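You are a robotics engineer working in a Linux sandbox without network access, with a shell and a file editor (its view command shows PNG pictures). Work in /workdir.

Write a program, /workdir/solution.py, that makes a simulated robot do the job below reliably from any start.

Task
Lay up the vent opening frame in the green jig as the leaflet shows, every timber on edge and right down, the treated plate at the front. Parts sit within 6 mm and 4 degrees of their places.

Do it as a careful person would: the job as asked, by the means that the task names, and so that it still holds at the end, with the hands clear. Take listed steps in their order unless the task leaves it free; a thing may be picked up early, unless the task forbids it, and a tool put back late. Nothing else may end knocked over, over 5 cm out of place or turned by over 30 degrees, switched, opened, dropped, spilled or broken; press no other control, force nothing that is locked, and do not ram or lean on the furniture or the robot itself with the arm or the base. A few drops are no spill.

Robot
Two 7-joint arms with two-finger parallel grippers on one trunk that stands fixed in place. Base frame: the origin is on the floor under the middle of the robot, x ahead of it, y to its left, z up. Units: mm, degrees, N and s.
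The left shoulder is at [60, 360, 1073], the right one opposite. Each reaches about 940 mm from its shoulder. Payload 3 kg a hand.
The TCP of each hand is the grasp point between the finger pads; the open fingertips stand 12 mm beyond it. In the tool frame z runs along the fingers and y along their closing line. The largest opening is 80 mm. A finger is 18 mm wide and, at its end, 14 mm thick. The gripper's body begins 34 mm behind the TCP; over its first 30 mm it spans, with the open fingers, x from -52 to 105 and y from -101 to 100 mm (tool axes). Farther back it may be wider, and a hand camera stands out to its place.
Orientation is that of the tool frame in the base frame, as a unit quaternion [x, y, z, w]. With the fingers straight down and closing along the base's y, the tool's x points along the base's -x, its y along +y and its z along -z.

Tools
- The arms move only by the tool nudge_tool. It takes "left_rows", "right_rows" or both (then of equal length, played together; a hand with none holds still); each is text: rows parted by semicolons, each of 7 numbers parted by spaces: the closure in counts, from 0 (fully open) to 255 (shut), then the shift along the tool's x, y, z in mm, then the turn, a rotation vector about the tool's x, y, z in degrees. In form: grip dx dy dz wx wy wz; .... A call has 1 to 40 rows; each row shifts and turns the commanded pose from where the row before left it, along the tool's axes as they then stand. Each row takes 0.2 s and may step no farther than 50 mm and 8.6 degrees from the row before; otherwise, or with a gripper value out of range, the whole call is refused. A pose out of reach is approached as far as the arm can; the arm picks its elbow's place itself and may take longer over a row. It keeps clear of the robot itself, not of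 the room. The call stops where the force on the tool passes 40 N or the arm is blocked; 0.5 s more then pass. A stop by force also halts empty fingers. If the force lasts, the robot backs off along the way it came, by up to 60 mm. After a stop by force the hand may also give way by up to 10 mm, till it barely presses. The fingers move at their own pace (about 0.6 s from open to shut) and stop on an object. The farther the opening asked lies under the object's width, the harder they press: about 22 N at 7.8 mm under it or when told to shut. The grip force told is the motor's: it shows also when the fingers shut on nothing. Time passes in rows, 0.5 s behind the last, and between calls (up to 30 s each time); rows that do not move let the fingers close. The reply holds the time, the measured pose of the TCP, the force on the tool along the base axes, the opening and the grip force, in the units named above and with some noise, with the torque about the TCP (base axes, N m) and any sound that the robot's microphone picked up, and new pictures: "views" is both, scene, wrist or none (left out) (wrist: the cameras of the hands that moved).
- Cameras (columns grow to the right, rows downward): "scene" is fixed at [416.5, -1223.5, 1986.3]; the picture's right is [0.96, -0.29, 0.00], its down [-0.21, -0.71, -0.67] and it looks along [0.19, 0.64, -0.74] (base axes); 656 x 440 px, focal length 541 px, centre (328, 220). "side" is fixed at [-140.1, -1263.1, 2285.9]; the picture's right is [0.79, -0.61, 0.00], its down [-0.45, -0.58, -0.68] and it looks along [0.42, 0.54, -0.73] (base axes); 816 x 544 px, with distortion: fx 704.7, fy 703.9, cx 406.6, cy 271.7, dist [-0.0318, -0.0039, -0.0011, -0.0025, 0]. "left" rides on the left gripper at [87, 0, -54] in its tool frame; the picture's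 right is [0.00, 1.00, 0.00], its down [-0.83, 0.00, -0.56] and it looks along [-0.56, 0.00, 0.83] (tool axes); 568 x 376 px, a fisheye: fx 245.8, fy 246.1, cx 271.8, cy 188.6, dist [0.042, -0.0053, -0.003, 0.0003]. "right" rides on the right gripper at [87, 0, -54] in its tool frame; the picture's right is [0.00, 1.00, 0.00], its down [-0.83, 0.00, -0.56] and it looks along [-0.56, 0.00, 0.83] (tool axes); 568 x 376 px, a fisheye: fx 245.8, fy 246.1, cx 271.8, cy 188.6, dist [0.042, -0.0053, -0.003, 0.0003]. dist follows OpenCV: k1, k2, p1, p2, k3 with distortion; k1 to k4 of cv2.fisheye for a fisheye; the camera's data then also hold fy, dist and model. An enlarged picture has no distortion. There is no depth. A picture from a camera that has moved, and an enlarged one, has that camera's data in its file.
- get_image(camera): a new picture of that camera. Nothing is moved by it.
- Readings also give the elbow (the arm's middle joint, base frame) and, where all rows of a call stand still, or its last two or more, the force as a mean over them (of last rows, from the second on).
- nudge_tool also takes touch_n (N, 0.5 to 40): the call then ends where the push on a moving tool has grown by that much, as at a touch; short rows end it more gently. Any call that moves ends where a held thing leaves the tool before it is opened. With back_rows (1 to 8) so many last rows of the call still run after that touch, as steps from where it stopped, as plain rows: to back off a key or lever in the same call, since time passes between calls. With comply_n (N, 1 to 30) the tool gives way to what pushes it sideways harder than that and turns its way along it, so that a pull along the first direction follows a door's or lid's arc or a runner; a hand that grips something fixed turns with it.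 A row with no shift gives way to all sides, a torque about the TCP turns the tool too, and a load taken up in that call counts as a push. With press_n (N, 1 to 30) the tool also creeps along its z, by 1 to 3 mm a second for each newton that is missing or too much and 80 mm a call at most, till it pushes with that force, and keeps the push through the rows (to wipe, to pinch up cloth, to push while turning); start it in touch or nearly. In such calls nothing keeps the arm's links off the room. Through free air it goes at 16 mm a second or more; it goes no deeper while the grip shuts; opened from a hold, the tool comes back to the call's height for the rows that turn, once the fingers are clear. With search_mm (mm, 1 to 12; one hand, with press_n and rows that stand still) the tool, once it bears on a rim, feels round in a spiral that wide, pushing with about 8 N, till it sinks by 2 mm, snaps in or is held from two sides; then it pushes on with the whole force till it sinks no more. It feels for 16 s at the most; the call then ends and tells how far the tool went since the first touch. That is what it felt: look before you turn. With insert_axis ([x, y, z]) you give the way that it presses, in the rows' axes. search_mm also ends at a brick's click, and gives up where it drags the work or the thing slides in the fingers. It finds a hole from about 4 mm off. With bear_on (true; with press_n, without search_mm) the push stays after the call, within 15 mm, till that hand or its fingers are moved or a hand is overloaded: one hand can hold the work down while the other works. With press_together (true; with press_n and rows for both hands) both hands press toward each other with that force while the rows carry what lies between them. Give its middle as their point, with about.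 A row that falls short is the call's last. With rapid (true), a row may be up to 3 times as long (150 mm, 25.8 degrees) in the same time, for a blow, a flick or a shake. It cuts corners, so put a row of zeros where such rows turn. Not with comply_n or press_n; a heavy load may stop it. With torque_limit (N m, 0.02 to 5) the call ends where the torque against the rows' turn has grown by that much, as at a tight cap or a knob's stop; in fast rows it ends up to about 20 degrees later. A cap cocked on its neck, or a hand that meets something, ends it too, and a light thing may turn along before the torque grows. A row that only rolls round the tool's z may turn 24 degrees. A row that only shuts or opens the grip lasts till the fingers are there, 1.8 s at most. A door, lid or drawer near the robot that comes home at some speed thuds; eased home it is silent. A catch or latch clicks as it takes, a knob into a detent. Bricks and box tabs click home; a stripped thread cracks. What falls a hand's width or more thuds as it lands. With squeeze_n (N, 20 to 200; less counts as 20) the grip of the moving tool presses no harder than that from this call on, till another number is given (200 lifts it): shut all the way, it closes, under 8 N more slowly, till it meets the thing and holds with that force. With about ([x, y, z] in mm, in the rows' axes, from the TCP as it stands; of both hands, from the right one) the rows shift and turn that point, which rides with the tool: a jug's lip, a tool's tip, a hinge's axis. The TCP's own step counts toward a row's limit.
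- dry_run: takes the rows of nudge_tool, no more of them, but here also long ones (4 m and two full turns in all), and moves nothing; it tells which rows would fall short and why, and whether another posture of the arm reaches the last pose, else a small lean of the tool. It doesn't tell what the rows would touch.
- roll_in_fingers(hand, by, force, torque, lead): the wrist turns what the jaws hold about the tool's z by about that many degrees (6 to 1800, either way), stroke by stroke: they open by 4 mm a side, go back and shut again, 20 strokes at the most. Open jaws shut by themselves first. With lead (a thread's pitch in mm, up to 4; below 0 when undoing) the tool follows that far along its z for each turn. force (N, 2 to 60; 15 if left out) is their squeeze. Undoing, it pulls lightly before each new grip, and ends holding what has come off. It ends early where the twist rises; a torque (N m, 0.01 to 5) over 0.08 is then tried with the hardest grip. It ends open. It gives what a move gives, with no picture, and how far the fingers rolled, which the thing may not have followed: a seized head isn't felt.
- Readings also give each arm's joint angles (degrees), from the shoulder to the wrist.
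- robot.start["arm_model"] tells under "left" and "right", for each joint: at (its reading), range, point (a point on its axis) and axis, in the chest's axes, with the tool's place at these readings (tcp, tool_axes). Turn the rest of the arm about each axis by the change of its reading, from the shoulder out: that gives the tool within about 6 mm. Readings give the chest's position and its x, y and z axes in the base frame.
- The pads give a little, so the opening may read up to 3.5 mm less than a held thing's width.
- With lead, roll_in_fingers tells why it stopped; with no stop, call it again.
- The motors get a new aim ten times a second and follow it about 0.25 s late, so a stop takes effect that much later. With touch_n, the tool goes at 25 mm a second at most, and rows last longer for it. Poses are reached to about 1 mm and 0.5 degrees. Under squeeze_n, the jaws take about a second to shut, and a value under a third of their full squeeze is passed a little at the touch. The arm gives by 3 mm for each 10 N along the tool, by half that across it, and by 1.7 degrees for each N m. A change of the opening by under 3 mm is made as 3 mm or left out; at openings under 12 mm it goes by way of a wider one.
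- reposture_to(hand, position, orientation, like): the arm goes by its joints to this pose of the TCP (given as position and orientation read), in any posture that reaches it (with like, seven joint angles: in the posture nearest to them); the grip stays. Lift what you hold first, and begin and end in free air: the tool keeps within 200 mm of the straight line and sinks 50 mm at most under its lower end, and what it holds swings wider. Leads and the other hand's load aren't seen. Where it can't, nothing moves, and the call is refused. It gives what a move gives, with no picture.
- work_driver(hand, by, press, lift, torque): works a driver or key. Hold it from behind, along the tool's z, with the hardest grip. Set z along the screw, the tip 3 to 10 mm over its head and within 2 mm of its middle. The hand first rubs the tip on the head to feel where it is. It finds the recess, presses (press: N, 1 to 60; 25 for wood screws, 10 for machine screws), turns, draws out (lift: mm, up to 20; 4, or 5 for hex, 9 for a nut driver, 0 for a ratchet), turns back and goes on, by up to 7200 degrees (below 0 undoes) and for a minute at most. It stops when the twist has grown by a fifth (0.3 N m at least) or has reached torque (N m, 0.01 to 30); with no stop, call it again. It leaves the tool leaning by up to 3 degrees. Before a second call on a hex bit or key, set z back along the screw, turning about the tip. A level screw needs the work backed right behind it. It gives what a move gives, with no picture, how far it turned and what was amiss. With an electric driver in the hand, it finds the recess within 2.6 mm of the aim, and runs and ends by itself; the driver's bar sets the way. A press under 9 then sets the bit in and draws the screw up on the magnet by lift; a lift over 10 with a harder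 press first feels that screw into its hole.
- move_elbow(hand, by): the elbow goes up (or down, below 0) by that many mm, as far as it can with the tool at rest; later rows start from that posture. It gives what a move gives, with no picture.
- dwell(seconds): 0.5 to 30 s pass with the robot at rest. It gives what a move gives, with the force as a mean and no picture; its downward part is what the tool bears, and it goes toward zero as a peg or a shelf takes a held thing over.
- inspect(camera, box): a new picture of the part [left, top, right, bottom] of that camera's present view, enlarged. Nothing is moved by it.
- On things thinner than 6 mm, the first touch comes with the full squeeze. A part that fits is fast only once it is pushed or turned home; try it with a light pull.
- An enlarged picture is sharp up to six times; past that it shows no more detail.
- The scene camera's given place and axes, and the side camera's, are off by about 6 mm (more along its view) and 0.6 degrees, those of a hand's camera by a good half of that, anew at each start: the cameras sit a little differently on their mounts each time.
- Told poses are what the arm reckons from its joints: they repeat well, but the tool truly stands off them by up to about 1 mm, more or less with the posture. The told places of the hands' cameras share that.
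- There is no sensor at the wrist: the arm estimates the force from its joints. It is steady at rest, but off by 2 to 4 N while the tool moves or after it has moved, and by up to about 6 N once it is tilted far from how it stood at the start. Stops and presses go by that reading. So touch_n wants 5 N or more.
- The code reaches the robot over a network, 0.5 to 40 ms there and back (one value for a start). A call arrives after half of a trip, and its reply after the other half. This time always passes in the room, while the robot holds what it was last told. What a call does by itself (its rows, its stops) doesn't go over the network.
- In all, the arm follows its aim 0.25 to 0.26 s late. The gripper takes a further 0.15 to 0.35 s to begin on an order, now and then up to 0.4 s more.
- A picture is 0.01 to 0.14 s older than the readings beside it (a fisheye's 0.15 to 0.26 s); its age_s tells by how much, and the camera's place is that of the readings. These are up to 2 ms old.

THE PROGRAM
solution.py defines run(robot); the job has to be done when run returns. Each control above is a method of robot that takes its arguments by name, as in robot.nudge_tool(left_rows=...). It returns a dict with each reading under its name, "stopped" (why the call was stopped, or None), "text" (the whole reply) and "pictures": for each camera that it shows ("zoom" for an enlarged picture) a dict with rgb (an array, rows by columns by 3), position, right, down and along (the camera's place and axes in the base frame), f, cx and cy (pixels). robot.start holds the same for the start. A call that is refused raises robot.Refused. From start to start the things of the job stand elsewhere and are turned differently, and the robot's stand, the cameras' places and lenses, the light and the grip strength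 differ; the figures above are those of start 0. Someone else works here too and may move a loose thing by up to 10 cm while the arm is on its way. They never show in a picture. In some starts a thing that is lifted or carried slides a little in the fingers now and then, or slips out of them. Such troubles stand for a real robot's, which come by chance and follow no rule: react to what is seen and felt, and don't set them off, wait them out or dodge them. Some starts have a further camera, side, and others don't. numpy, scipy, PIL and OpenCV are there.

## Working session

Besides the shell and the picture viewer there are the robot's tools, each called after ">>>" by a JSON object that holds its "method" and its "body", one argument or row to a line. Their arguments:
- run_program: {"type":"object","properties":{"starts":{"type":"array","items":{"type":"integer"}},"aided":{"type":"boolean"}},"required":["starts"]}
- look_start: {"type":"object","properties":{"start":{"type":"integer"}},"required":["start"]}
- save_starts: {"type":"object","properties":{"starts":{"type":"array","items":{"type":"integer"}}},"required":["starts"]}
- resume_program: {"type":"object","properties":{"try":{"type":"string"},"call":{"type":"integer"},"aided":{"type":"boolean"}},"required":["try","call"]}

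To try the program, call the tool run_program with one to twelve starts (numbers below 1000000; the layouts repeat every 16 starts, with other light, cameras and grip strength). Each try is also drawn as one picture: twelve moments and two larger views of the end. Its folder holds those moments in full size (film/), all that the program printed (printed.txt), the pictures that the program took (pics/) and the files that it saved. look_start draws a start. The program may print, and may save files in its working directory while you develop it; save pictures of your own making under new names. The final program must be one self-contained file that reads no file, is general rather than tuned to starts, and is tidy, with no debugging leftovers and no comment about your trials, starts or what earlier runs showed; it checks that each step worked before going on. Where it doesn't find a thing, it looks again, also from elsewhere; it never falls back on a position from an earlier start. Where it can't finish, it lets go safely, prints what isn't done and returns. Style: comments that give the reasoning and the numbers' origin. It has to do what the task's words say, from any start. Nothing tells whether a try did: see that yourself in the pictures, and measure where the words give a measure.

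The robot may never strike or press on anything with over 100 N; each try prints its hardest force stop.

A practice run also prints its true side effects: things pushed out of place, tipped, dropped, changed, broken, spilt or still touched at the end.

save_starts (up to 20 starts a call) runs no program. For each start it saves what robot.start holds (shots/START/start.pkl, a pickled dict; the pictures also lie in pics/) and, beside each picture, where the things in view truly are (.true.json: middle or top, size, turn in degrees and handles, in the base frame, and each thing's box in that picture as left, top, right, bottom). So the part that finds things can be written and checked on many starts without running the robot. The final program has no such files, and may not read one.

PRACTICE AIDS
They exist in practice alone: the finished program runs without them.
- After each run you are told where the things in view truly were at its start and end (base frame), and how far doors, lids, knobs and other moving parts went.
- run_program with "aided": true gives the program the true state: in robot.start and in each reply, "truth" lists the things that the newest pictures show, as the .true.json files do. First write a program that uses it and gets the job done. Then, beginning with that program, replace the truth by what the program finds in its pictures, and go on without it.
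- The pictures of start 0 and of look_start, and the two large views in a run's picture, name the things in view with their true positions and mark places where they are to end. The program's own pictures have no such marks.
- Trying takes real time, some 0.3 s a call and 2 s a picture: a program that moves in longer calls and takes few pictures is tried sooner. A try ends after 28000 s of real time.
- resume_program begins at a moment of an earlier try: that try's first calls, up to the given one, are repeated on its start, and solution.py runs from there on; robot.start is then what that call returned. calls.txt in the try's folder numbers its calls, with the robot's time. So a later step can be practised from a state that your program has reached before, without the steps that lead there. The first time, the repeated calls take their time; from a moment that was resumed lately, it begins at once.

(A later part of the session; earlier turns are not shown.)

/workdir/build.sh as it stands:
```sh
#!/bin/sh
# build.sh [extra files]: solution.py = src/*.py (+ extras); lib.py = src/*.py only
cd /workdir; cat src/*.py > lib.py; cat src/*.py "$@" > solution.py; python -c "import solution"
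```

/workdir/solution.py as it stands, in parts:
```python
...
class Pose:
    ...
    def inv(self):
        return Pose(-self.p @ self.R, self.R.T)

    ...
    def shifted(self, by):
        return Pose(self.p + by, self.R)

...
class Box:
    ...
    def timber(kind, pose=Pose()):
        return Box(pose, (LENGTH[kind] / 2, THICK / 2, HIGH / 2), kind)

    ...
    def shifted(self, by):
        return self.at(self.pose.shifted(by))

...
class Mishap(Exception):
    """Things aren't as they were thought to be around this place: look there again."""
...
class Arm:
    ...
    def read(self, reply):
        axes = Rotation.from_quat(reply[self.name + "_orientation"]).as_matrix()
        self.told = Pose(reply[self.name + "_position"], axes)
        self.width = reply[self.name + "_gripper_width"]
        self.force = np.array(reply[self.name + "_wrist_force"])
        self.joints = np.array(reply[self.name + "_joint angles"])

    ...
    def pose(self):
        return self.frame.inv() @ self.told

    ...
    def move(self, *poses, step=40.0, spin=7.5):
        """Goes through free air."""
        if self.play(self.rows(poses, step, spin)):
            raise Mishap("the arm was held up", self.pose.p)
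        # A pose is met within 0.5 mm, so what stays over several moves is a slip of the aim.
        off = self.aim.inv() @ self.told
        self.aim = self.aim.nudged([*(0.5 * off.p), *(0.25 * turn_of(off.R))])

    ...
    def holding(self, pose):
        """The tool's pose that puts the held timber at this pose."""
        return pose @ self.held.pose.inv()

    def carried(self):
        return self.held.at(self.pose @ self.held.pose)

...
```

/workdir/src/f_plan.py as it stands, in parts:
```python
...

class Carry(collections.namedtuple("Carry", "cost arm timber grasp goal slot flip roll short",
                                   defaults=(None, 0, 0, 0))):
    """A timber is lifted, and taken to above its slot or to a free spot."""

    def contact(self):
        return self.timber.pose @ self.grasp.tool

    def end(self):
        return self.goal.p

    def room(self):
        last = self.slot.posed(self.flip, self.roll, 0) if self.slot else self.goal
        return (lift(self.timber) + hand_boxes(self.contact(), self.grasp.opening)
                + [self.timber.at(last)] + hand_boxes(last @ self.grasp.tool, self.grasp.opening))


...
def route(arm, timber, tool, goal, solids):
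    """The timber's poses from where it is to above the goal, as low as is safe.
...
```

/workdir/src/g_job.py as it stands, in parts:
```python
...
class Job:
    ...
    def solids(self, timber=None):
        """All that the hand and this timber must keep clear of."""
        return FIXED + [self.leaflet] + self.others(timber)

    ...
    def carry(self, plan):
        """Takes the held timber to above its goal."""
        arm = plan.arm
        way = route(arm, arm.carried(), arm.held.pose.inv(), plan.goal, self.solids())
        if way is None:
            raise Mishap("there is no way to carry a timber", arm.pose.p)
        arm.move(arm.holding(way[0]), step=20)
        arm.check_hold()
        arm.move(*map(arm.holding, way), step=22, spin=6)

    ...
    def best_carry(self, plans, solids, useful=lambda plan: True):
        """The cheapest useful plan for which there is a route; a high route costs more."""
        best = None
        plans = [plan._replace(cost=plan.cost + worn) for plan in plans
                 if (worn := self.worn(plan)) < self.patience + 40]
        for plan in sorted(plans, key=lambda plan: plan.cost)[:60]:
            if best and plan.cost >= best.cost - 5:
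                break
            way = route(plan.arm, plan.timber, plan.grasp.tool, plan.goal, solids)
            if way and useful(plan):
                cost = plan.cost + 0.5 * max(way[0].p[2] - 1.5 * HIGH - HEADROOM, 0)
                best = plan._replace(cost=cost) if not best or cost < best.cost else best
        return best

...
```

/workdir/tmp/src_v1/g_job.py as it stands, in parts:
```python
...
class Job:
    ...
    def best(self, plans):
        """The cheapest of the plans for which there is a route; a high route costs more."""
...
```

```bash
cd /workdir; python - <<'EOF'
p='src/f_plan.py'; s=open(p).read()
s=s.replace('''"cost arm timber grasp goal slot flip roll short",
                                   defaults=(None, 0, 0, 0))):''','''"cost arm timber grasp goal slot flip roll short way",
                                   defaults=(None, 0, 0, 0, None))):''')
open(p,'w').write(s)
p='src/g_job.py'; s=open(p).read()
s=s.replace('''best = plan._replace(cost=cost) if not best or cost < best.cost else best''','''best = plan._replace(cost=cost, way=way) if not best or cost < best.cost else best''')
s=s.replace('''        arm = plan.arm
        way = route(arm, arm.carried(), arm.held.pose.inv(), plan.goal, self.solids())
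        if way is None:
            raise Mishap("there is no way to carry a timber", arm.pose.p)
        arm.move(arm.holding(way[0]), step=20)
''','''        arm, timber = plan.arm, plan.arm.carried()
        # The planned route has margin enough for the few mm by which the grip may differ.
        way = (route(arm, timber, arm.held.pose.inv(), plan.goal, self.solids())
               or (timber.pose.shifted(Z * (plan.way[0].p - timber.pose.p)), *plan.way[1:]))
        arm.move(arm.holding(way[0]), step=20)
''')
open(p,'w').write(s)
EOF
./build.sh; cd tmp; OMP_NUM_THREADS=1 python m_base.py 10; cd ..; tail -5 solution.py; wc solution.py
```

```text
10 12 18 662s sim 46s real peak 13 [] 0
            job.park(arm)
    if job.open_slots():
        print("Not in place:", ", ".join(slot.kind for slot in job.open_slots()))
    else:
        print("The frame is laid up.")
  2072  13529 104009 solution.py
```

>>> {"method": "run_program", "body": {
  "starts": [54,55,56,57,58,59,60,61,62,63]
}}

```text
start 54: the program ran to its end; ended at 1105 s after 605 calls; force stops 0; side effects: none; picture: runs/045_start54/film.png
truly, at the start (base frame, mm): treated sole plate middle [790.0, 253.0, 844.0], turned 2.0 degrees; top plate middle [769.0, -552.0, 844.0], turned 3.0 degrees; king stud middle [602.0, 187.0, 844.0], turned -1.0 degrees; king stud middle [821.0, -481.0, 844.0], turned 1.0 degrees; header piece middle [736.0, 337.0, 844.0], turned 0.0 degrees; header piece middle [677.0, -639.0, 844.0], turned -3.0 degrees; jack stud middle [566.0, 408.0, 844.0], turned -4.0 degrees; jack stud middle [790.0, 400.0, 844.0], turned 2.0 degrees; cripple block middle [917.0, 164.0, 844.0], turned 4.0 degrees; cripple block middle [596.0, -461.0, 844.0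], turned -1.0 degrees; cripple block middle [505.0, -478.0, 844.0], turned 1.0 degrees; rough sill middle [749.0, -743.0, 844.0], turned -2.0 degrees
truly, at the end (base frame, mm): treated sole plate middle [548.0, -151.0, 862.0], turned -90.0 degrees; top plate middle [873.0, -149.0, 862.0], turned 90.0 degrees; king stud middle [711.0, 72.0, 862.0], turned 0.0 degrees; king stud middle [711.0, -373.0, 862.0], turned 0.0 degrees; header piece middle [797.0, -150.0, 862.0], turned -90.0 degrees; header piece middle [835.0, -149.0, 862.0], turned 90.0 degrees; jack stud middle [671.0, -334.0, 862.0], turned 0.0 degrees; jack stud middle [672.0, 34.0, 862.0], turned 0.0 degrees; cripple block middle [602.0, -6.0, 862.0], turned 0.0 degrees; cripple block middle [602.0, -295.0, 862.0], turned -1.0 degrees; cripple block middle [604.0, -151.0, 862.0], turned 0.0 degrees; rough sill middle [659.0, -150.0, 862.0], turned 90.0 degrees
Looking again, as a timber slipped from the fingers
Looking again, as a timber slipped from the fingers
Looking again, as a timber slipped from the fingers
The frame is laid up.

start 55: the program ran to its end; ended at 922 s after 506 calls; force stops 0; side effects: none; picture: runs/045_start55/film.png
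truly, at the start (base frame, mm): treated sole plate middle [698.0, 257.0, 844.0], turned 0.0 degrees; top plate middle [751.0, -554.0, 844.0], turned 1.0 degrees; king stud middle [604.0, 180.0, 844.0], turned -1.0 degrees; king stud middle [838.0, -484.0, 844.0], turned -1.0 degrees; header piece middle [698.0, 322.0, 844.0], turned 3.0 degrees; header piece middle [767.0, -639.0, 844.0], turned 0.0 degrees; jack stud middle [549.0, 446.0, 844.0], turned 13.0 degrees; jack stud middle [819.0, 451.0, 844.0], turned 25.0 degrees; cripple block middle [836.0, 189.0, 844.0], turned 1.0 degrees; cripple block middle [614.0, -475.0, 844.0], turned -10.0 degrees; cripple block middle [490.0, -478.0, 844.0], turned -16.0 degrees; rough sill middle [715.0, -729.0, 844.0], turned 8.0 degrees
truly, at the end (base frame, mm): treated sole plate middle [548.0, -149.0, 862.0], turned -90.0 degrees; top plate middle [872.0, -149.0, 862.0], turned 90.0 degrees; king stud middle [711.0, 73.0, 862.0], turned 0.0 degrees; king stud middle [710.0, -372.0, 862.0], turned 0.0 degrees; header piece middle [795.0, -150.0, 862.0], turned 90.0 degrees; header piece middle [834.0, -149.0, 862.0], turned 90.0 degrees; jack stud middle [672.0, 35.0, 862.0], turned 0.0 degrees; jack stud middle [673.0, -333.0, 862.0], turned 0.0 degrees; cripple block middle [603.0, -5.0, 862.0], turned 0.0 degrees; cripple block middle [603.0, -295.0, 862.0], turned 0.0 degrees; cripple block middle [603.0, -150.0, 862.0], turned 0.0 degrees; rough sill middle [659.0, -150.0, 862.0], turned 90.0 degrees
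The frame is laid up.

start 56: the program ran to its end; ended at 1128 s after 608 calls; force stops 0; side effects: none; picture: runs/045_start56/film.png
truly, at the start (base frame, mm): treated sole plate middle [756.0, 260.0, 844.0], turned 0.0 degrees; top plate middle [796.0, -566.0, 844.0], turned 0.0 degrees; king stud middle [621.0, 191.0, 844.0], turned 1.0 degrees; king stud middle [819.0, -483.0, 844.0], turned 4.0 degrees; header piece middle [677.0, 351.0, 844.0], turned 2.0 degrees; header piece middle [751.0, -647.0, 844.0], turned -3.0 degrees; jack stud middle [615.0, 456.0, 844.0], turned 5.0 degrees; jack stud middle [923.0, 438.0, 844.0], turned 15.0 degrees; cripple block middle [840.0, 181.0, 844.0], turned -1.0 degrees; cripple block middle [619.0, -483.0, 844.0], turned 4.0 degrees; cripple block middle [487.0, -521.0, 844.0], turned -23.0 degrees; rough sill middle [684.0, -758.0, 844.0], turned -1.0 degrees
truly, at the end (base frame, mm): 
Looking again, as a timber slipped from the fingers
Looking again, as a timber slipped from the fingers
The frame is laid up.

start 57: the program ran to its end; ended at 1060 s after 568 calls; force stops 0; side effects: none; picture: runs/045_start57/film.png
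truly, at the start (base frame, mm): treated sole plate middle [778.0, 270.0, 844.0], turned 3.0 degrees; top plate middle [684.0, -545.0, 844.0], turned -1.0 degrees; king stud middle [588.0, 170.0, 844.0], turned 2.0 degrees; king stud middle [835.0, -478.0, 844.0], turned 1.0 degrees; header piece middle [690.0, 343.0, 844.0], turned 2.0 degrees; header piece middle [711.0, -641.0, 844.0], turned 0.0 degrees; jack stud middle [564.0, 446.0, 844.0], turned -24.0 degrees; jack stud middle [783.0, 458.0, 844.0], turned -27.0 degrees; cripple block middle [818.0, 184.0, 844.0], turned 9.0 degrees; cripple block middle [621.0, -479.0, 844.0], turned -8.0 degrees; cripple block middle [488.0, -470.0, 844.0], turned -18.0 degrees; rough sill middle [655.0, -743.0, 844.0], turned 1.0 degrees
truly, at the end (base frame, mm): treated sole plate middle [548.0, -149.0, 862.0], turned -90.0 degrees; top plate middle [872.0, -151.0, 862.0], turned 90.0 degrees; king stud middle [710.0, 73.0, 862.0], turned 0.0 degrees; king stud middle [711.0, -372.0, 862.0], turned 0.0 degrees; header piece middle [796.0, -148.0, 862.0], turned 90.0 degrees; header piece middle [834.0, -150.0, 862.0], turned 90.0 degrees; jack stud middle [673.0, 33.0, 862.0], turned 0.0 degrees; jack stud middle [674.0, -334.0, 862.0], turned 0.0 degrees; cripple block middle [602.0, -6.0, 862.0], turned 0.0 degrees; cripple block middle [603.0, -150.0, 862.0], turned 0.0 degrees; cripple block middle [602.0, -295.0, 862.0], turned 0.0 degrees; rough sill middle [659.0, -150.0, 862.0], turned 90.0 degrees
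Looking again, as a timber slipped from the fingers
Looking again, as a timber slipped from the fingers
The frame is laid up.

start 58: the program ran to its end; ended at 914 s after 505 calls; force stops 0; side effects: none; picture: runs/045_start58/film.png
truly, at the start (base frame, mm): treated sole plate middle [732.0, 265.0, 844.0], turned -1.0 degrees; top plate middle [785.0, -557.0, 844.0], turned -4.0 degrees; king stud middle [631.0, 188.0, 844.0], turned -1.0 degrees; king stud middle [837.0, -472.0, 844.0], turned 0.0 degrees; header piece middle [690.0, 335.0, 844.0], turned -1.0 degrees; header piece middle [700.0, -650.0, 844.0], turned 0.0 degrees; jack stud middle [546.0, 427.0, 844.0], turned -3.0 degrees; jack stud middle [801.0, 447.0, 844.0], turned -21.0 degrees; cripple block middle [845.0, 188.0, 844.0], turned -6.0 degrees; cripple block middle [635.0, -463.0, 844.0], turned -1.0 degrees; cripple block middle [487.0, -489.0, 844.0], turned 3.0 degrees; rough sill middle [665.0, -742.0, 844.0], turned 7.0 degrees
truly, at the end (base frame, mm): treated sole plate middle [548.0, -151.0, 862.0], turned -90.0 degrees; top plate middle [872.0, -150.0, 862.0], turned -90.0 degrees; king stud middle [711.0, 73.0, 862.0], turned 0.0 degrees; king stud middle [711.0, -372.0, 862.0], turned 0.0 degrees; header piece middle [795.0, -149.0, 862.0], turned 90.0 degrees; header piece middle [834.0, -149.0, 862.0], turned 90.0 degrees; jack stud middle [673.0, 34.0, 862.0], turned 0.0 degrees; jack stud middle [671.0, -333.0, 862.0], turned 0.0 degrees; cripple block middle [603.0, -149.0, 862.0], turned 0.0 degrees; cripple block middle [602.0, -295.0, 862.0], turned 0.0 degrees; cripple block middle [602.0, -5.0, 862.0], turned 0.0 degrees;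 rough sill middle [659.0, -150.0, 862.0], turned 90.0 degrees
The frame is laid up.

start 59: the program ran to its end; ended at 921 s after 510 calls; force stops 0; side effects: none; picture: runs/045_start59/film.png
truly, at the start (base frame, mm): treated sole plate middle [694.0, 262.0, 844.0], turned -2.0 degrees; top plate middle [774.0, -552.0, 844.0], turned 2.0 degrees; king stud middle [635.0, 190.0, 844.0], turned 0.0 degrees; king stud middle [823.0, -470.0, 844.0], turned -1.0 degrees; header piece middle [652.0, 335.0, 844.0], turned 0.0 degrees; header piece middle [821.0, -637.0, 844.0], turned 3.0 degrees; jack stud middle [608.0, 408.0, 844.0], turned -3.0 degrees; jack stud middle [844.0, 454.0, 844.0], turned 9.0 degrees; cripple block middle [847.0, 170.0, 844.0], turned -13.0 degrees; cripple block middle [593.0, -463.0, 844.0], turned 1.0 degrees; cripple block middle [482.0, -466.0, 844.0], turned 0.0 degrees; rough sill middle [684.0, -742.0, 844.0], turned 9.0 degrees
truly, at the end (base frame, mm): treated sole plate middle [548.0, -150.0, 862.0], turned -90.0 degrees; top plate middle [872.0, -150.0, 862.0], turned 90.0 degrees; king stud middle [711.0, 73.0, 862.0], turned 0.0 degrees; king stud middle [711.0, -373.0, 862.0], turned 0.0 degrees; header piece middle [796.0, -150.0, 862.0], turned 90.0 degrees; header piece middle [834.0, -149.0, 862.0], turned 90.0 degrees; jack stud middle [670.0, 34.0, 862.0], turned 0.0 degrees; jack stud middle [670.0, -334.0, 862.0], turned 0.0 degrees; cripple block middle [604.0, -150.0, 862.0], turned 0.0 degrees; cripple block middle [602.0, -295.0, 862.0], turned 0.0 degrees; cripple block middle [602.0, -6.0, 862.0], turned 0.0 degrees; rough sill middle [659.0, -149.0, 862.0], turned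 90.0 degrees
The frame is laid up.

start 60: the program ran to its end; ended at 931 s after 507 calls; force stops 0; side effects: none; picture: runs/045_start60/film.png
truly, at the start (base frame, mm): treated sole plate middle [751.0, 264.0, 844.0], turned -2.0 degrees; top plate middle [745.0, -565.0, 844.0], turned -3.0 degrees; king stud middle [647.0, 185.0, 844.0], turned 7.0 degrees; king stud middle [818.0, -465.0, 844.0], turned 0.0 degrees; header piece middle [789.0, 334.0, 844.0], turned 0.0 degrees; header piece middle [698.0, -653.0, 844.0], turned 0.0 degrees; jack stud middle [560.0, 426.0, 844.0], turned -13.0 degrees; jack stud middle [919.0, 440.0, 844.0], turned -18.0 degrees; cripple block middle [850.0, 187.0, 844.0], turned -14.0 degrees; cripple block middle [612.0, -469.0, 844.0], turned -1.0 degrees; cripple block middle [486.0, -488.0, 844.0], turned -6.0 degrees; rough sill middle [747.0, -711.0, 844.0], turned 1.0 degrees
truly, at the end (base frame, mm): treated sole plate middle [548.0, -150.0, 862.0], turned -90.0 degrees; top plate middle [872.0, -149.0, 862.0], turned 90.0 degrees; king stud middle [711.0, 72.0, 862.0], turned 0.0 degrees; king stud middle [711.0, -372.0, 862.0], turned 0.0 degrees; header piece middle [795.0, -149.0, 862.0], turned 90.0 degrees; header piece middle [834.0, -150.0, 862.0], turned 90.0 degrees; jack stud middle [673.0, 34.0, 862.0], turned 0.0 degrees; jack stud middle [673.0, -334.0, 862.0], turned 0.0 degrees; cripple block middle [603.0, -150.0, 862.0], turned 0.0 degrees; cripple block middle [602.0, -296.0, 862.0], turned 0.0 degrees; cripple block middle [602.0, -6.0, 862.0], turned 0.0 degrees; rough sill middle [659.0, -150.0, 862.0], turned 90.0 degrees
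The frame is laid up.

start 61: the program ran to its end; ended at 1162 s after 625 calls; force stops 0; side effects: none; picture: runs/045_start61/film.png
truly, at the start (base frame, mm): treated sole plate middle [704.0, 265.0, 844.0], turned 0.0 degrees; top plate middle [731.0, -539.0, 844.0], turned 0.0 degrees; king stud middle [651.0, 187.0, 844.0], turned -4.0 degrees; king stud middle [849.0, -461.0, 844.0], turned 0.0 degrees; header piece middle [733.0, 334.0, 844.0], turned -3.0 degrees; header piece middle [763.0, -601.0, 844.0], turned -2.0 degrees; jack stud middle [611.0, 461.0, 844.0], turned 16.0 degrees; jack stud middle [879.0, 433.0, 844.0], turned 20.0 degrees; cripple block middle [913.0, 172.0, 844.0], turned -6.0 degrees; cripple block middle [629.0, -461.0, 844.0], turned 0.0 degrees; cripple block middle [523.0, -479.0, 844.0], turned 11.0 degrees; rough sill middle [624.0, -741.0, 844.0], turned 13.0 degrees
truly, at the end (base frame, mm): treated sole plate middle [548.0, -151.0, 862.0], turned -90.0 degrees; top plate middle [872.0, -149.0, 862.0], turned 90.0 degrees; king stud middle [711.0, 73.0, 862.0], turned 0.0 degrees; king stud middle [711.0, -373.0, 862.0], turned 0.0 degrees; header piece middle [795.0, -151.0, 862.0], turned -90.0 degrees; header piece middle [834.0, -148.0, 862.0], turned 90.0 degrees; jack stud middle [672.0, -335.0, 862.0], turned 0.0 degrees; jack stud middle [672.0, 33.0, 862.0], turned 0.0 degrees; cripple block middle [602.0, -5.0, 862.0], turned 0.0 degrees; cripple block middle [603.0, -150.0, 862.0], turned 0.0 degrees; cripple block middle [602.0, -295.0, 862.0], turned 0.0 degrees; rough sill middle [659.0, -152.0, 862.0], turned 90.0 degrees
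Looking again, as a timber slipped from the fingers
Looking again, as a timber slipped from the fingers
Looking again, as a timber slipped from the fingers
The frame is laid up.

start 62: the program ran to its end; ended at 1179 s after 656 calls; force stops 0; side effects: none; picture: runs/045_start62/film.png
truly, at the start (base frame, mm): treated sole plate middle [699.0, 250.0, 844.0], turned 1.0 degrees; top plate middle [840.0, -547.0, 844.0], turned 1.0 degrees; king stud middle [600.0, 189.0, 844.0], turned -1.0 degrees; king stud middle [830.0, -472.0, 844.0], turned 1.0 degrees; header piece middle [644.0, 350.0, 844.0], turned 0.0 degrees; header piece middle [813.0, -627.0, 844.0], turned 6.0 degrees; jack stud middle [602.0, 417.0, 844.0], turned -2.0 degrees; jack stud middle [878.0, 444.0, 844.0], turned -7.0 degrees; cripple block middle [873.0, 189.0, 844.0], turned 5.0 degrees; cripple block middle [615.0, -483.0, 844.0], turned 7.0 degrees; cripple block middle [509.0, -543.0, 844.0], turned -9.0 degrees; rough sill middle [706.0, -735.0, 844.0], turned 5.0 degrees
truly, at the end (base frame, mm): treated sole plate middle [548.0, -149.0, 862.0], turned -90.0 degrees; top plate middle [872.0, -149.0, 862.0], turned -90.0 degrees; king stud middle [711.0, 73.0, 862.0], turned 0.0 degrees; king stud middle [711.0, -371.0, 862.0], turned 0.0 degrees; header piece middle [795.0, -148.0, 862.0], turned 90.0 degrees; header piece middle [834.0, -149.0, 862.0], turned 90.0 degrees; jack stud middle [672.0, 34.0, 862.0], turned 0.0 degrees; jack stud middle [671.0, -333.0, 862.0], turned 0.0 degrees; cripple block middle [602.0, -150.0, 862.0], turned 0.0 degrees; cripple block middle [603.0, -294.0, 862.0], turned -1.0 degrees; cripple block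 middle [602.0, -6.0, 862.0], turned 0.0 degrees; rough sill middle [659.0, -150.0, 862.0], turned 90.0 degrees
Looking again, as a timber slipped from the fingers
Looking again, as a timber slipped from the fingers
Looking again, as a timber slipped from the fingers
The frame is laid up.

start 63: the program ran to its end; ended at 928 s after 510 calls; force stops 0; side effects: none; picture: runs/045_start63/film.png
truly, at the start (base frame, mm): treated sole plate middle [770.0, 258.0, 844.0], turned 4.0 degrees; top plate middle [775.0, -551.0, 844.0], turned 2.0 degrees; king stud middle [640.0, 178.0, 844.0], turned -1.0 degrees; king stud middle [826.0, -473.0, 844.0], turned -1.0 degrees; header piece middle [699.0, 347.0, 844.0], turned 2.0 degrees; header piece middle [768.0, -644.0, 844.0], turned 2.0 degrees; jack stud middle [560.0, 448.0, 844.0], turned -18.0 degrees; jack stud middle [857.0, 454.0, 844.0], turned 28.0 degrees; cripple block middle [873.0, 173.0, 844.0], turned 1.0 degrees; cripple block middle [609.0, -481.0, 844.0], turned -9.0 degrees; cripple block middle [480.0, -497.0, 844.0], turned -2.0 degrees; rough sill middle [768.0, -729.0, 844.0], turned -8.0 degrees
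truly, at the end (base frame, mm): treated sole plate middle [549.0, -150.0, 862.0], turned -90.0 degrees; top plate middle [872.0, -149.0, 862.0], turned 90.0 degrees; king stud middle [711.0, 73.0, 862.0], turned 0.0 degrees; king stud middle [711.0, -373.0, 862.0], turned 0.0 degrees; header piece middle [796.0, -149.0, 862.0], turned 90.0 degrees; header piece middle [834.0, -148.0, 862.0], turned 90.0 degrees; jack stud middle [672.0, 35.0, 862.0], turned 0.0 degrees; jack stud middle [672.0, -333.0, 862.0], turned 0.0 degrees; cripple block middle [604.0, -150.0, 862.0], turned 0.0 degrees; cripple block middle [603.0, -294.0, 862.0], turned 0.0 degrees; cripple block middle [603.0, -6.0, 862.0], turned 0.0 degrees; rough sill middle [659.0, -148.0, 862.0], turned 90.0 degrees
The frame is laid up.
```

```bash
cd /workdir; cp solution.py tmp/solution_045.py; rm -rf tmp/src_v3; cp -r src tmp/src_v3
ls runs/045_start56/film | tail -5; du -sh runs; df -h /workdir | tail -1
```

```text
07_503s.png
08_701s.png
09_826s.png
10_975s.png
11_1128s.png
2.3G	runs
/dev/vda        252G  4.0G   78G   5% /
```

View /workdir/runs/045_start56/film.png

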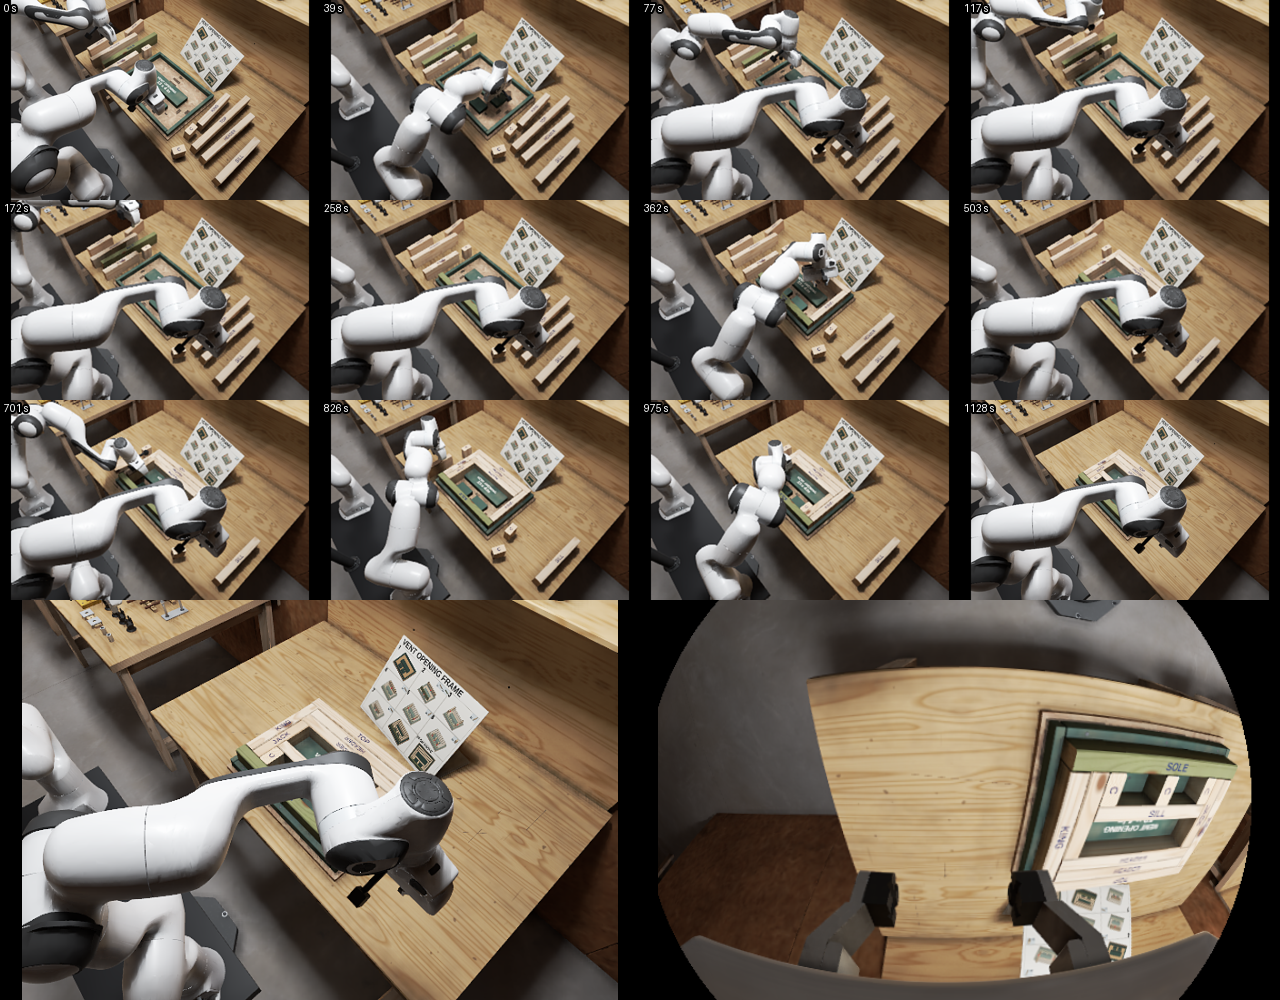

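```bash
cd /workdir; python -m pyflakes solution.py 2>&1 | head; which black ruff flake8 pycodestyle; awk 'length>100{n++} length>105{m++} length>110{k++} END{print n,m,k}' solution.py; for f in src/*.py; do awk -v f=$(basename $f) 'length>100{print f":"NR": "$0}' $f; done | cut -c1-175; cat build.sh
```

```text
python3.13: No module named pyflakes
65 25 8
b_boxes.py:66:     gap[i, j] = np.where((axes ** 2).sum(-1) > 0.99, apart[..., 0], -np.inf).max(-1, initial=-np.inf)
c_view.py:237:             score = score + (np.minimum(step, 0.3 * white) * view.free[paper] * view.free[wood]).sum(1)
d_timbers.py:69:     """The merit for each mm of outline: 0.7 if that is clear, up to 0.2 if it is made of other edges."""
d_timbers.py:70:     return merit(timber.kind, timber.pose.p[None], timber.pose.R[None], views, blockers)[0] / girth(timber.kind)
d_timbers.py:86:             first, second = (sight * one).sum(1, keepdims=True), (sight * other).sum(1, keepdims=True)
d_timbers.py:143:         within = (sight[..., None, :] * others).sum(-1).min(-1) > (others[:, 0] * others[:, 1]).sum(-1)
d_timbers.py:168:     rolls = np.array([turn(way, a) for a in range(0, 360, 5)]) @ np.array([way, side, np.cross(way, side)]).T
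d_timbers.py:226:                 hits.append((best, kind, Pose(origin + R @ (span[u], span[v], rest + depth), R @ axes)))
d_timbers.py:281:     return len(feet) > 0 and cv2.pointPolygonTest(cv2.convexHull(feet), timber.pose.p[:2], True) > -12
d_timbers.py:323:     return choose([t for guess in hunches for t in fits(guess, views, known)], kinds, views, known, doubted)
d_timbers.py:341:     colours = np.concatenate([view.colours(view.project(points))[view.shows(points, [timber, *blockers])]
d_timbers.py:362:         shifts = (np.outer(slides, down)[:, None] + np.outer(np.arange(-0.9, 1, 0.3), Y)).reshape(-1, 1, 3)
e_arm.py:84:         forearm = np.arccos((stretch ** 2 + FOREARM ** 2 - UPPER_ARM ** 2) / (2 * stretch * FOREARM))
e_arm.py:94:         return Pose(one.p + part * (other.p - one.p), turn(Z, part * swing) @ one.R @ turn(rest, part))
e_arm.py:108:             pose = self.between(path[k - 1], path[k], (mark - marks[k - 1]) / (marks[k] - marks[k - 1]))
e_arm.py:131:             if self.held and (self.width < 2 * self.held_half - 6 or "left the tool" in (reply["stopped"] or "")):
e_arm.py:159:         return next(filter(self.reaches, (pose.shifted(d * inward) for d in range(0, 400, 10))), pose)
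e_arm.py:167:         height += max(p.p[2] - TIP - min(box.heights()[0] for box in hand_boxes(p, 80)) for p in (here, pose))
e_arm.py:171:         self.move(*(self.drawn_in(self.between(up, over, part)) for part in np.linspace(0.1, 1, 10)))
f_plan.py:20:         self.box = Box.timber(kind, Pose((x, y, HIGH / 2), np.array([toward, np.cross(Z, toward), Z]).T))
f_plan.py:31:         pose = pose.turned(np.cross(Z, self.toward), tilt, foot + self.toward * self.box.half[0] + Z * DIP)
f_plan.py:121:         for spin, lean, depth, offset in itertools.product((0, 180), leans, (18, 12, 8, 4), offsets):
f_plan.py:126:                 cost = 0.4 * abs(lean) + abs(18 - depth) + 4 * max(12 - depth, 0) + 0.6 * abs(offset)
f_plan.py:153:             + 0.1 * np.linalg.norm(goal.p - timber.pose.p) + 0.03 * np.linalg.norm(goal.p - arm.shoulder))
f_plan.py:190:     spots = [timber.at(Pose(foot + half[2] * Z, turn(Z, heading)) @ face.inv()) for foot, heading in places]
f_plan.py:192:     room = np.concatenate([gaps(spots[i:i + 500], things).min(1) for i in range(0, len(spots), 500)])
f_plan.py:198:     prices += 1.5 * np.maximum(x0 + 100 - middles[:, 0], 0)     # what falls there may reach the edge
f_plan.py:208:             over = 180 * ((spot.pose @ grasp.tool).R[2, 2] > 0)     # the end that is held goes on top
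f_plan.py:244:                                     key=lambda way: way[0] + max(0.8 * way[1], 0.1 * way[1]) + way[2]):
f_strokes.py:25:         return [*self.sweep, *self.later] + [box for pose in self.path for box in hand_boxes(pose, 0)]
f_strokes.py:39:     """Of (cost, frame, points, tip), the paths that the arm has reach and room for, cheapest first."""
f_strokes.py:45:             if hand_room(path[:1], 0, [timber] + solids).min() > 2 and hand_room(path, 0, solids).min() > 2:
f_strokes.py:76:         """How far the middle of this line along the timber can go, till both its halves are borne."""
f_strokes.py:82:         (one, other), (first, second) = np.meshgrid(ys[:18], ys[-18:]), np.meshgrid(free[:18], free[-18:])
f_strokes.py:100:         arc = [(5, 0, 38 - press), (15, 0, 31 - 0.7 * press), (18, 0, 22 - 0.3 * press), (16, 0, 12)]
f_strokes.py:113:         steps = [(part, self.rolled(self.roll + part * (85 - self.roll), wall)) for part in np.linspace(0, 1, 8)]
f_strokes.py:120:             points = np.array([arc[0] - (lead + 5) * X, arc[0] - lead * X, *arc, arc[-1] + (-3, 0, 15)])
f_strokes.py:143:             doubt = min(2 * sink, 60) + min(1.5 * abs(land - sink), 50) + 3 * squeeze + 20 * (squeeze > 0)
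f_strokes.py:147:             doubt = 10 * (section.roll < 20) + (gap >= 5) * max(70 - 1.5 * section.roll, 0) + 4 * squeeze
f_strokes.py:161:                for height in range(20, 70, 4) for lean in (0, 8, 16) for aside in (0, 6, -6) for spin in (0, 180)]
f_strokes.py:176:             (0, -0.5, 0.5, -0.85, 0.85)[:1 + 4 * lengthwise], (0, 90, 180, 270), (0, -15, 15, -30, 30), SLANTS[:2]):
f_strokes.py:180:         options.append((20 * abs(part) + 0.5 * abs(lean), frame, points, fingertip(lean, slant, 0, np.sign(lean))))
f_strokes.py:191:             way = max(way, timber.pose.R[:, 0] * np.sign(way @ timber.pose.R[:, 0]), key=lambda v: v[2])
f_strokes.py:193:         blocked = gaps([timber.shifted(travel * way + 4 * Z) for travel in travels], solids).min(1) < -1
g_job.py:117:         eyes = [foot + (x, y, 400) for x, y in ((-110, -90), (50, -80), (-20, 0), (50, 80), (-110, 90))]
g_job.py:125:             self.timbers += search(self.missing(), views, region, [self.leaflet, *self.timbers], True, self.lost)
g_job.py:129:                 covered = timber in doubted or gaps([timber.shifted(40 * Z)], self.timbers).min() < -5
g_job.py:157:         for other in sorted(places, key=lambda p: np.linalg.norm(p - (0 if place is None else place))):
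g_job.py:242:             stopped = arm.feel(at(deep, -4, -slot.aside, slot.tilt), at(deep, 2.5, -slot.aside, slot.tilt),
g_job.py:255:                 if arm.carried().pose.p[2] - HIGH / 2 < height + plan.roll / 3 + (22 if snug else 6):
g_job.py:257:             arm.move(arm.pose.shifted(Z * (slot.entry + DIP + 4 - arm.carried().heights()[0])), step=10)
g_job.py:280:         arm.move(arm.pose.shifted(-6 * slot.home), arm.pose.shifted(90 * Z - 6 * slot.home), step=15)
g_job.py:306:         views = [arm.look(middle + side * 60 * across + height * Z, top, self.height()) for side in (-1, 1)]
g_job.py:323:         """An extra cost for a move like one that has been made before, so that others get a turn."""
g_job.py:325:         return sum(45 * np.exp(-np.linalg.norm(tool.p - made.p) / 100 - np.linalg.norm(tool.R - made.R) / 2
g_job.py:371:         spots = free_spots(timber.at(Pose(timber.pose.p)) if stand else timber, solids + keep, self.area, helper)
g_job.py:372:         plans = [plan for arm, found in options for plan in onto_spots(arm, timber, found, spots, solids)]
g_job.py:388:         """A move that brings a direct one nearer: to stand the timber up, hand it over or slide it."""
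g_job.py:400:                 self.tipping(spot, solids) if fallen else any(self.slot_plans(spot, slots, solids))))
g_job.py:405:             move = self.best_stroke(s for arm in self.arms for s in slide(arm, timber, way, travel, solids))
g_job.py:417:         """The next move for one of the timbers, or else for as few as can be of those in its way."""
g_job.py:421:         for gone in (list(some) for size in range(4) for some in itertools.combinations(near[:6], size)):
g_job.py:447:             if gaps([timber], shafts).min() < -2.5 or (timber.tilt() > 6 and gaps([timber], FRAME).min() < 0):
g_job.py:449:                 move = wanted and self.solve([timber], slots, shafts) or self.solve([timber], [], shafts)
g_job.py:454:             if timber.kind == "cripple" and not any(grasps(arm, timber, FIXED + FRAME) for arm in self.arms):
#!/bin/sh
# build.sh [extra files]: solution.py = src/*.py (+ extras); lib.py = src/*.py only
cd /workdir; cat src/*.py > lib.py; cat src/*.py "$@" > solution.py; python -c "import solution"which: no black in (/usr/local/sbin:/usr/local/bin:/usr/sbin:/usr/bin:/sbin:/bin)
which: no ruff in (/usr/local/sbin:/usr/local/bin:/usr/sbin:/usr/bin:/sbin:/bin)
which: no flake8 in (/usr/local/sbin:/usr/local/bin:/usr/sbin:/usr/bin:/sbin:/bin)
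which: no pycodestyle in (/usr/local/sbin:/usr/local/bin:/usr/sbin:/usr/bin:/sbin:/bin)
```

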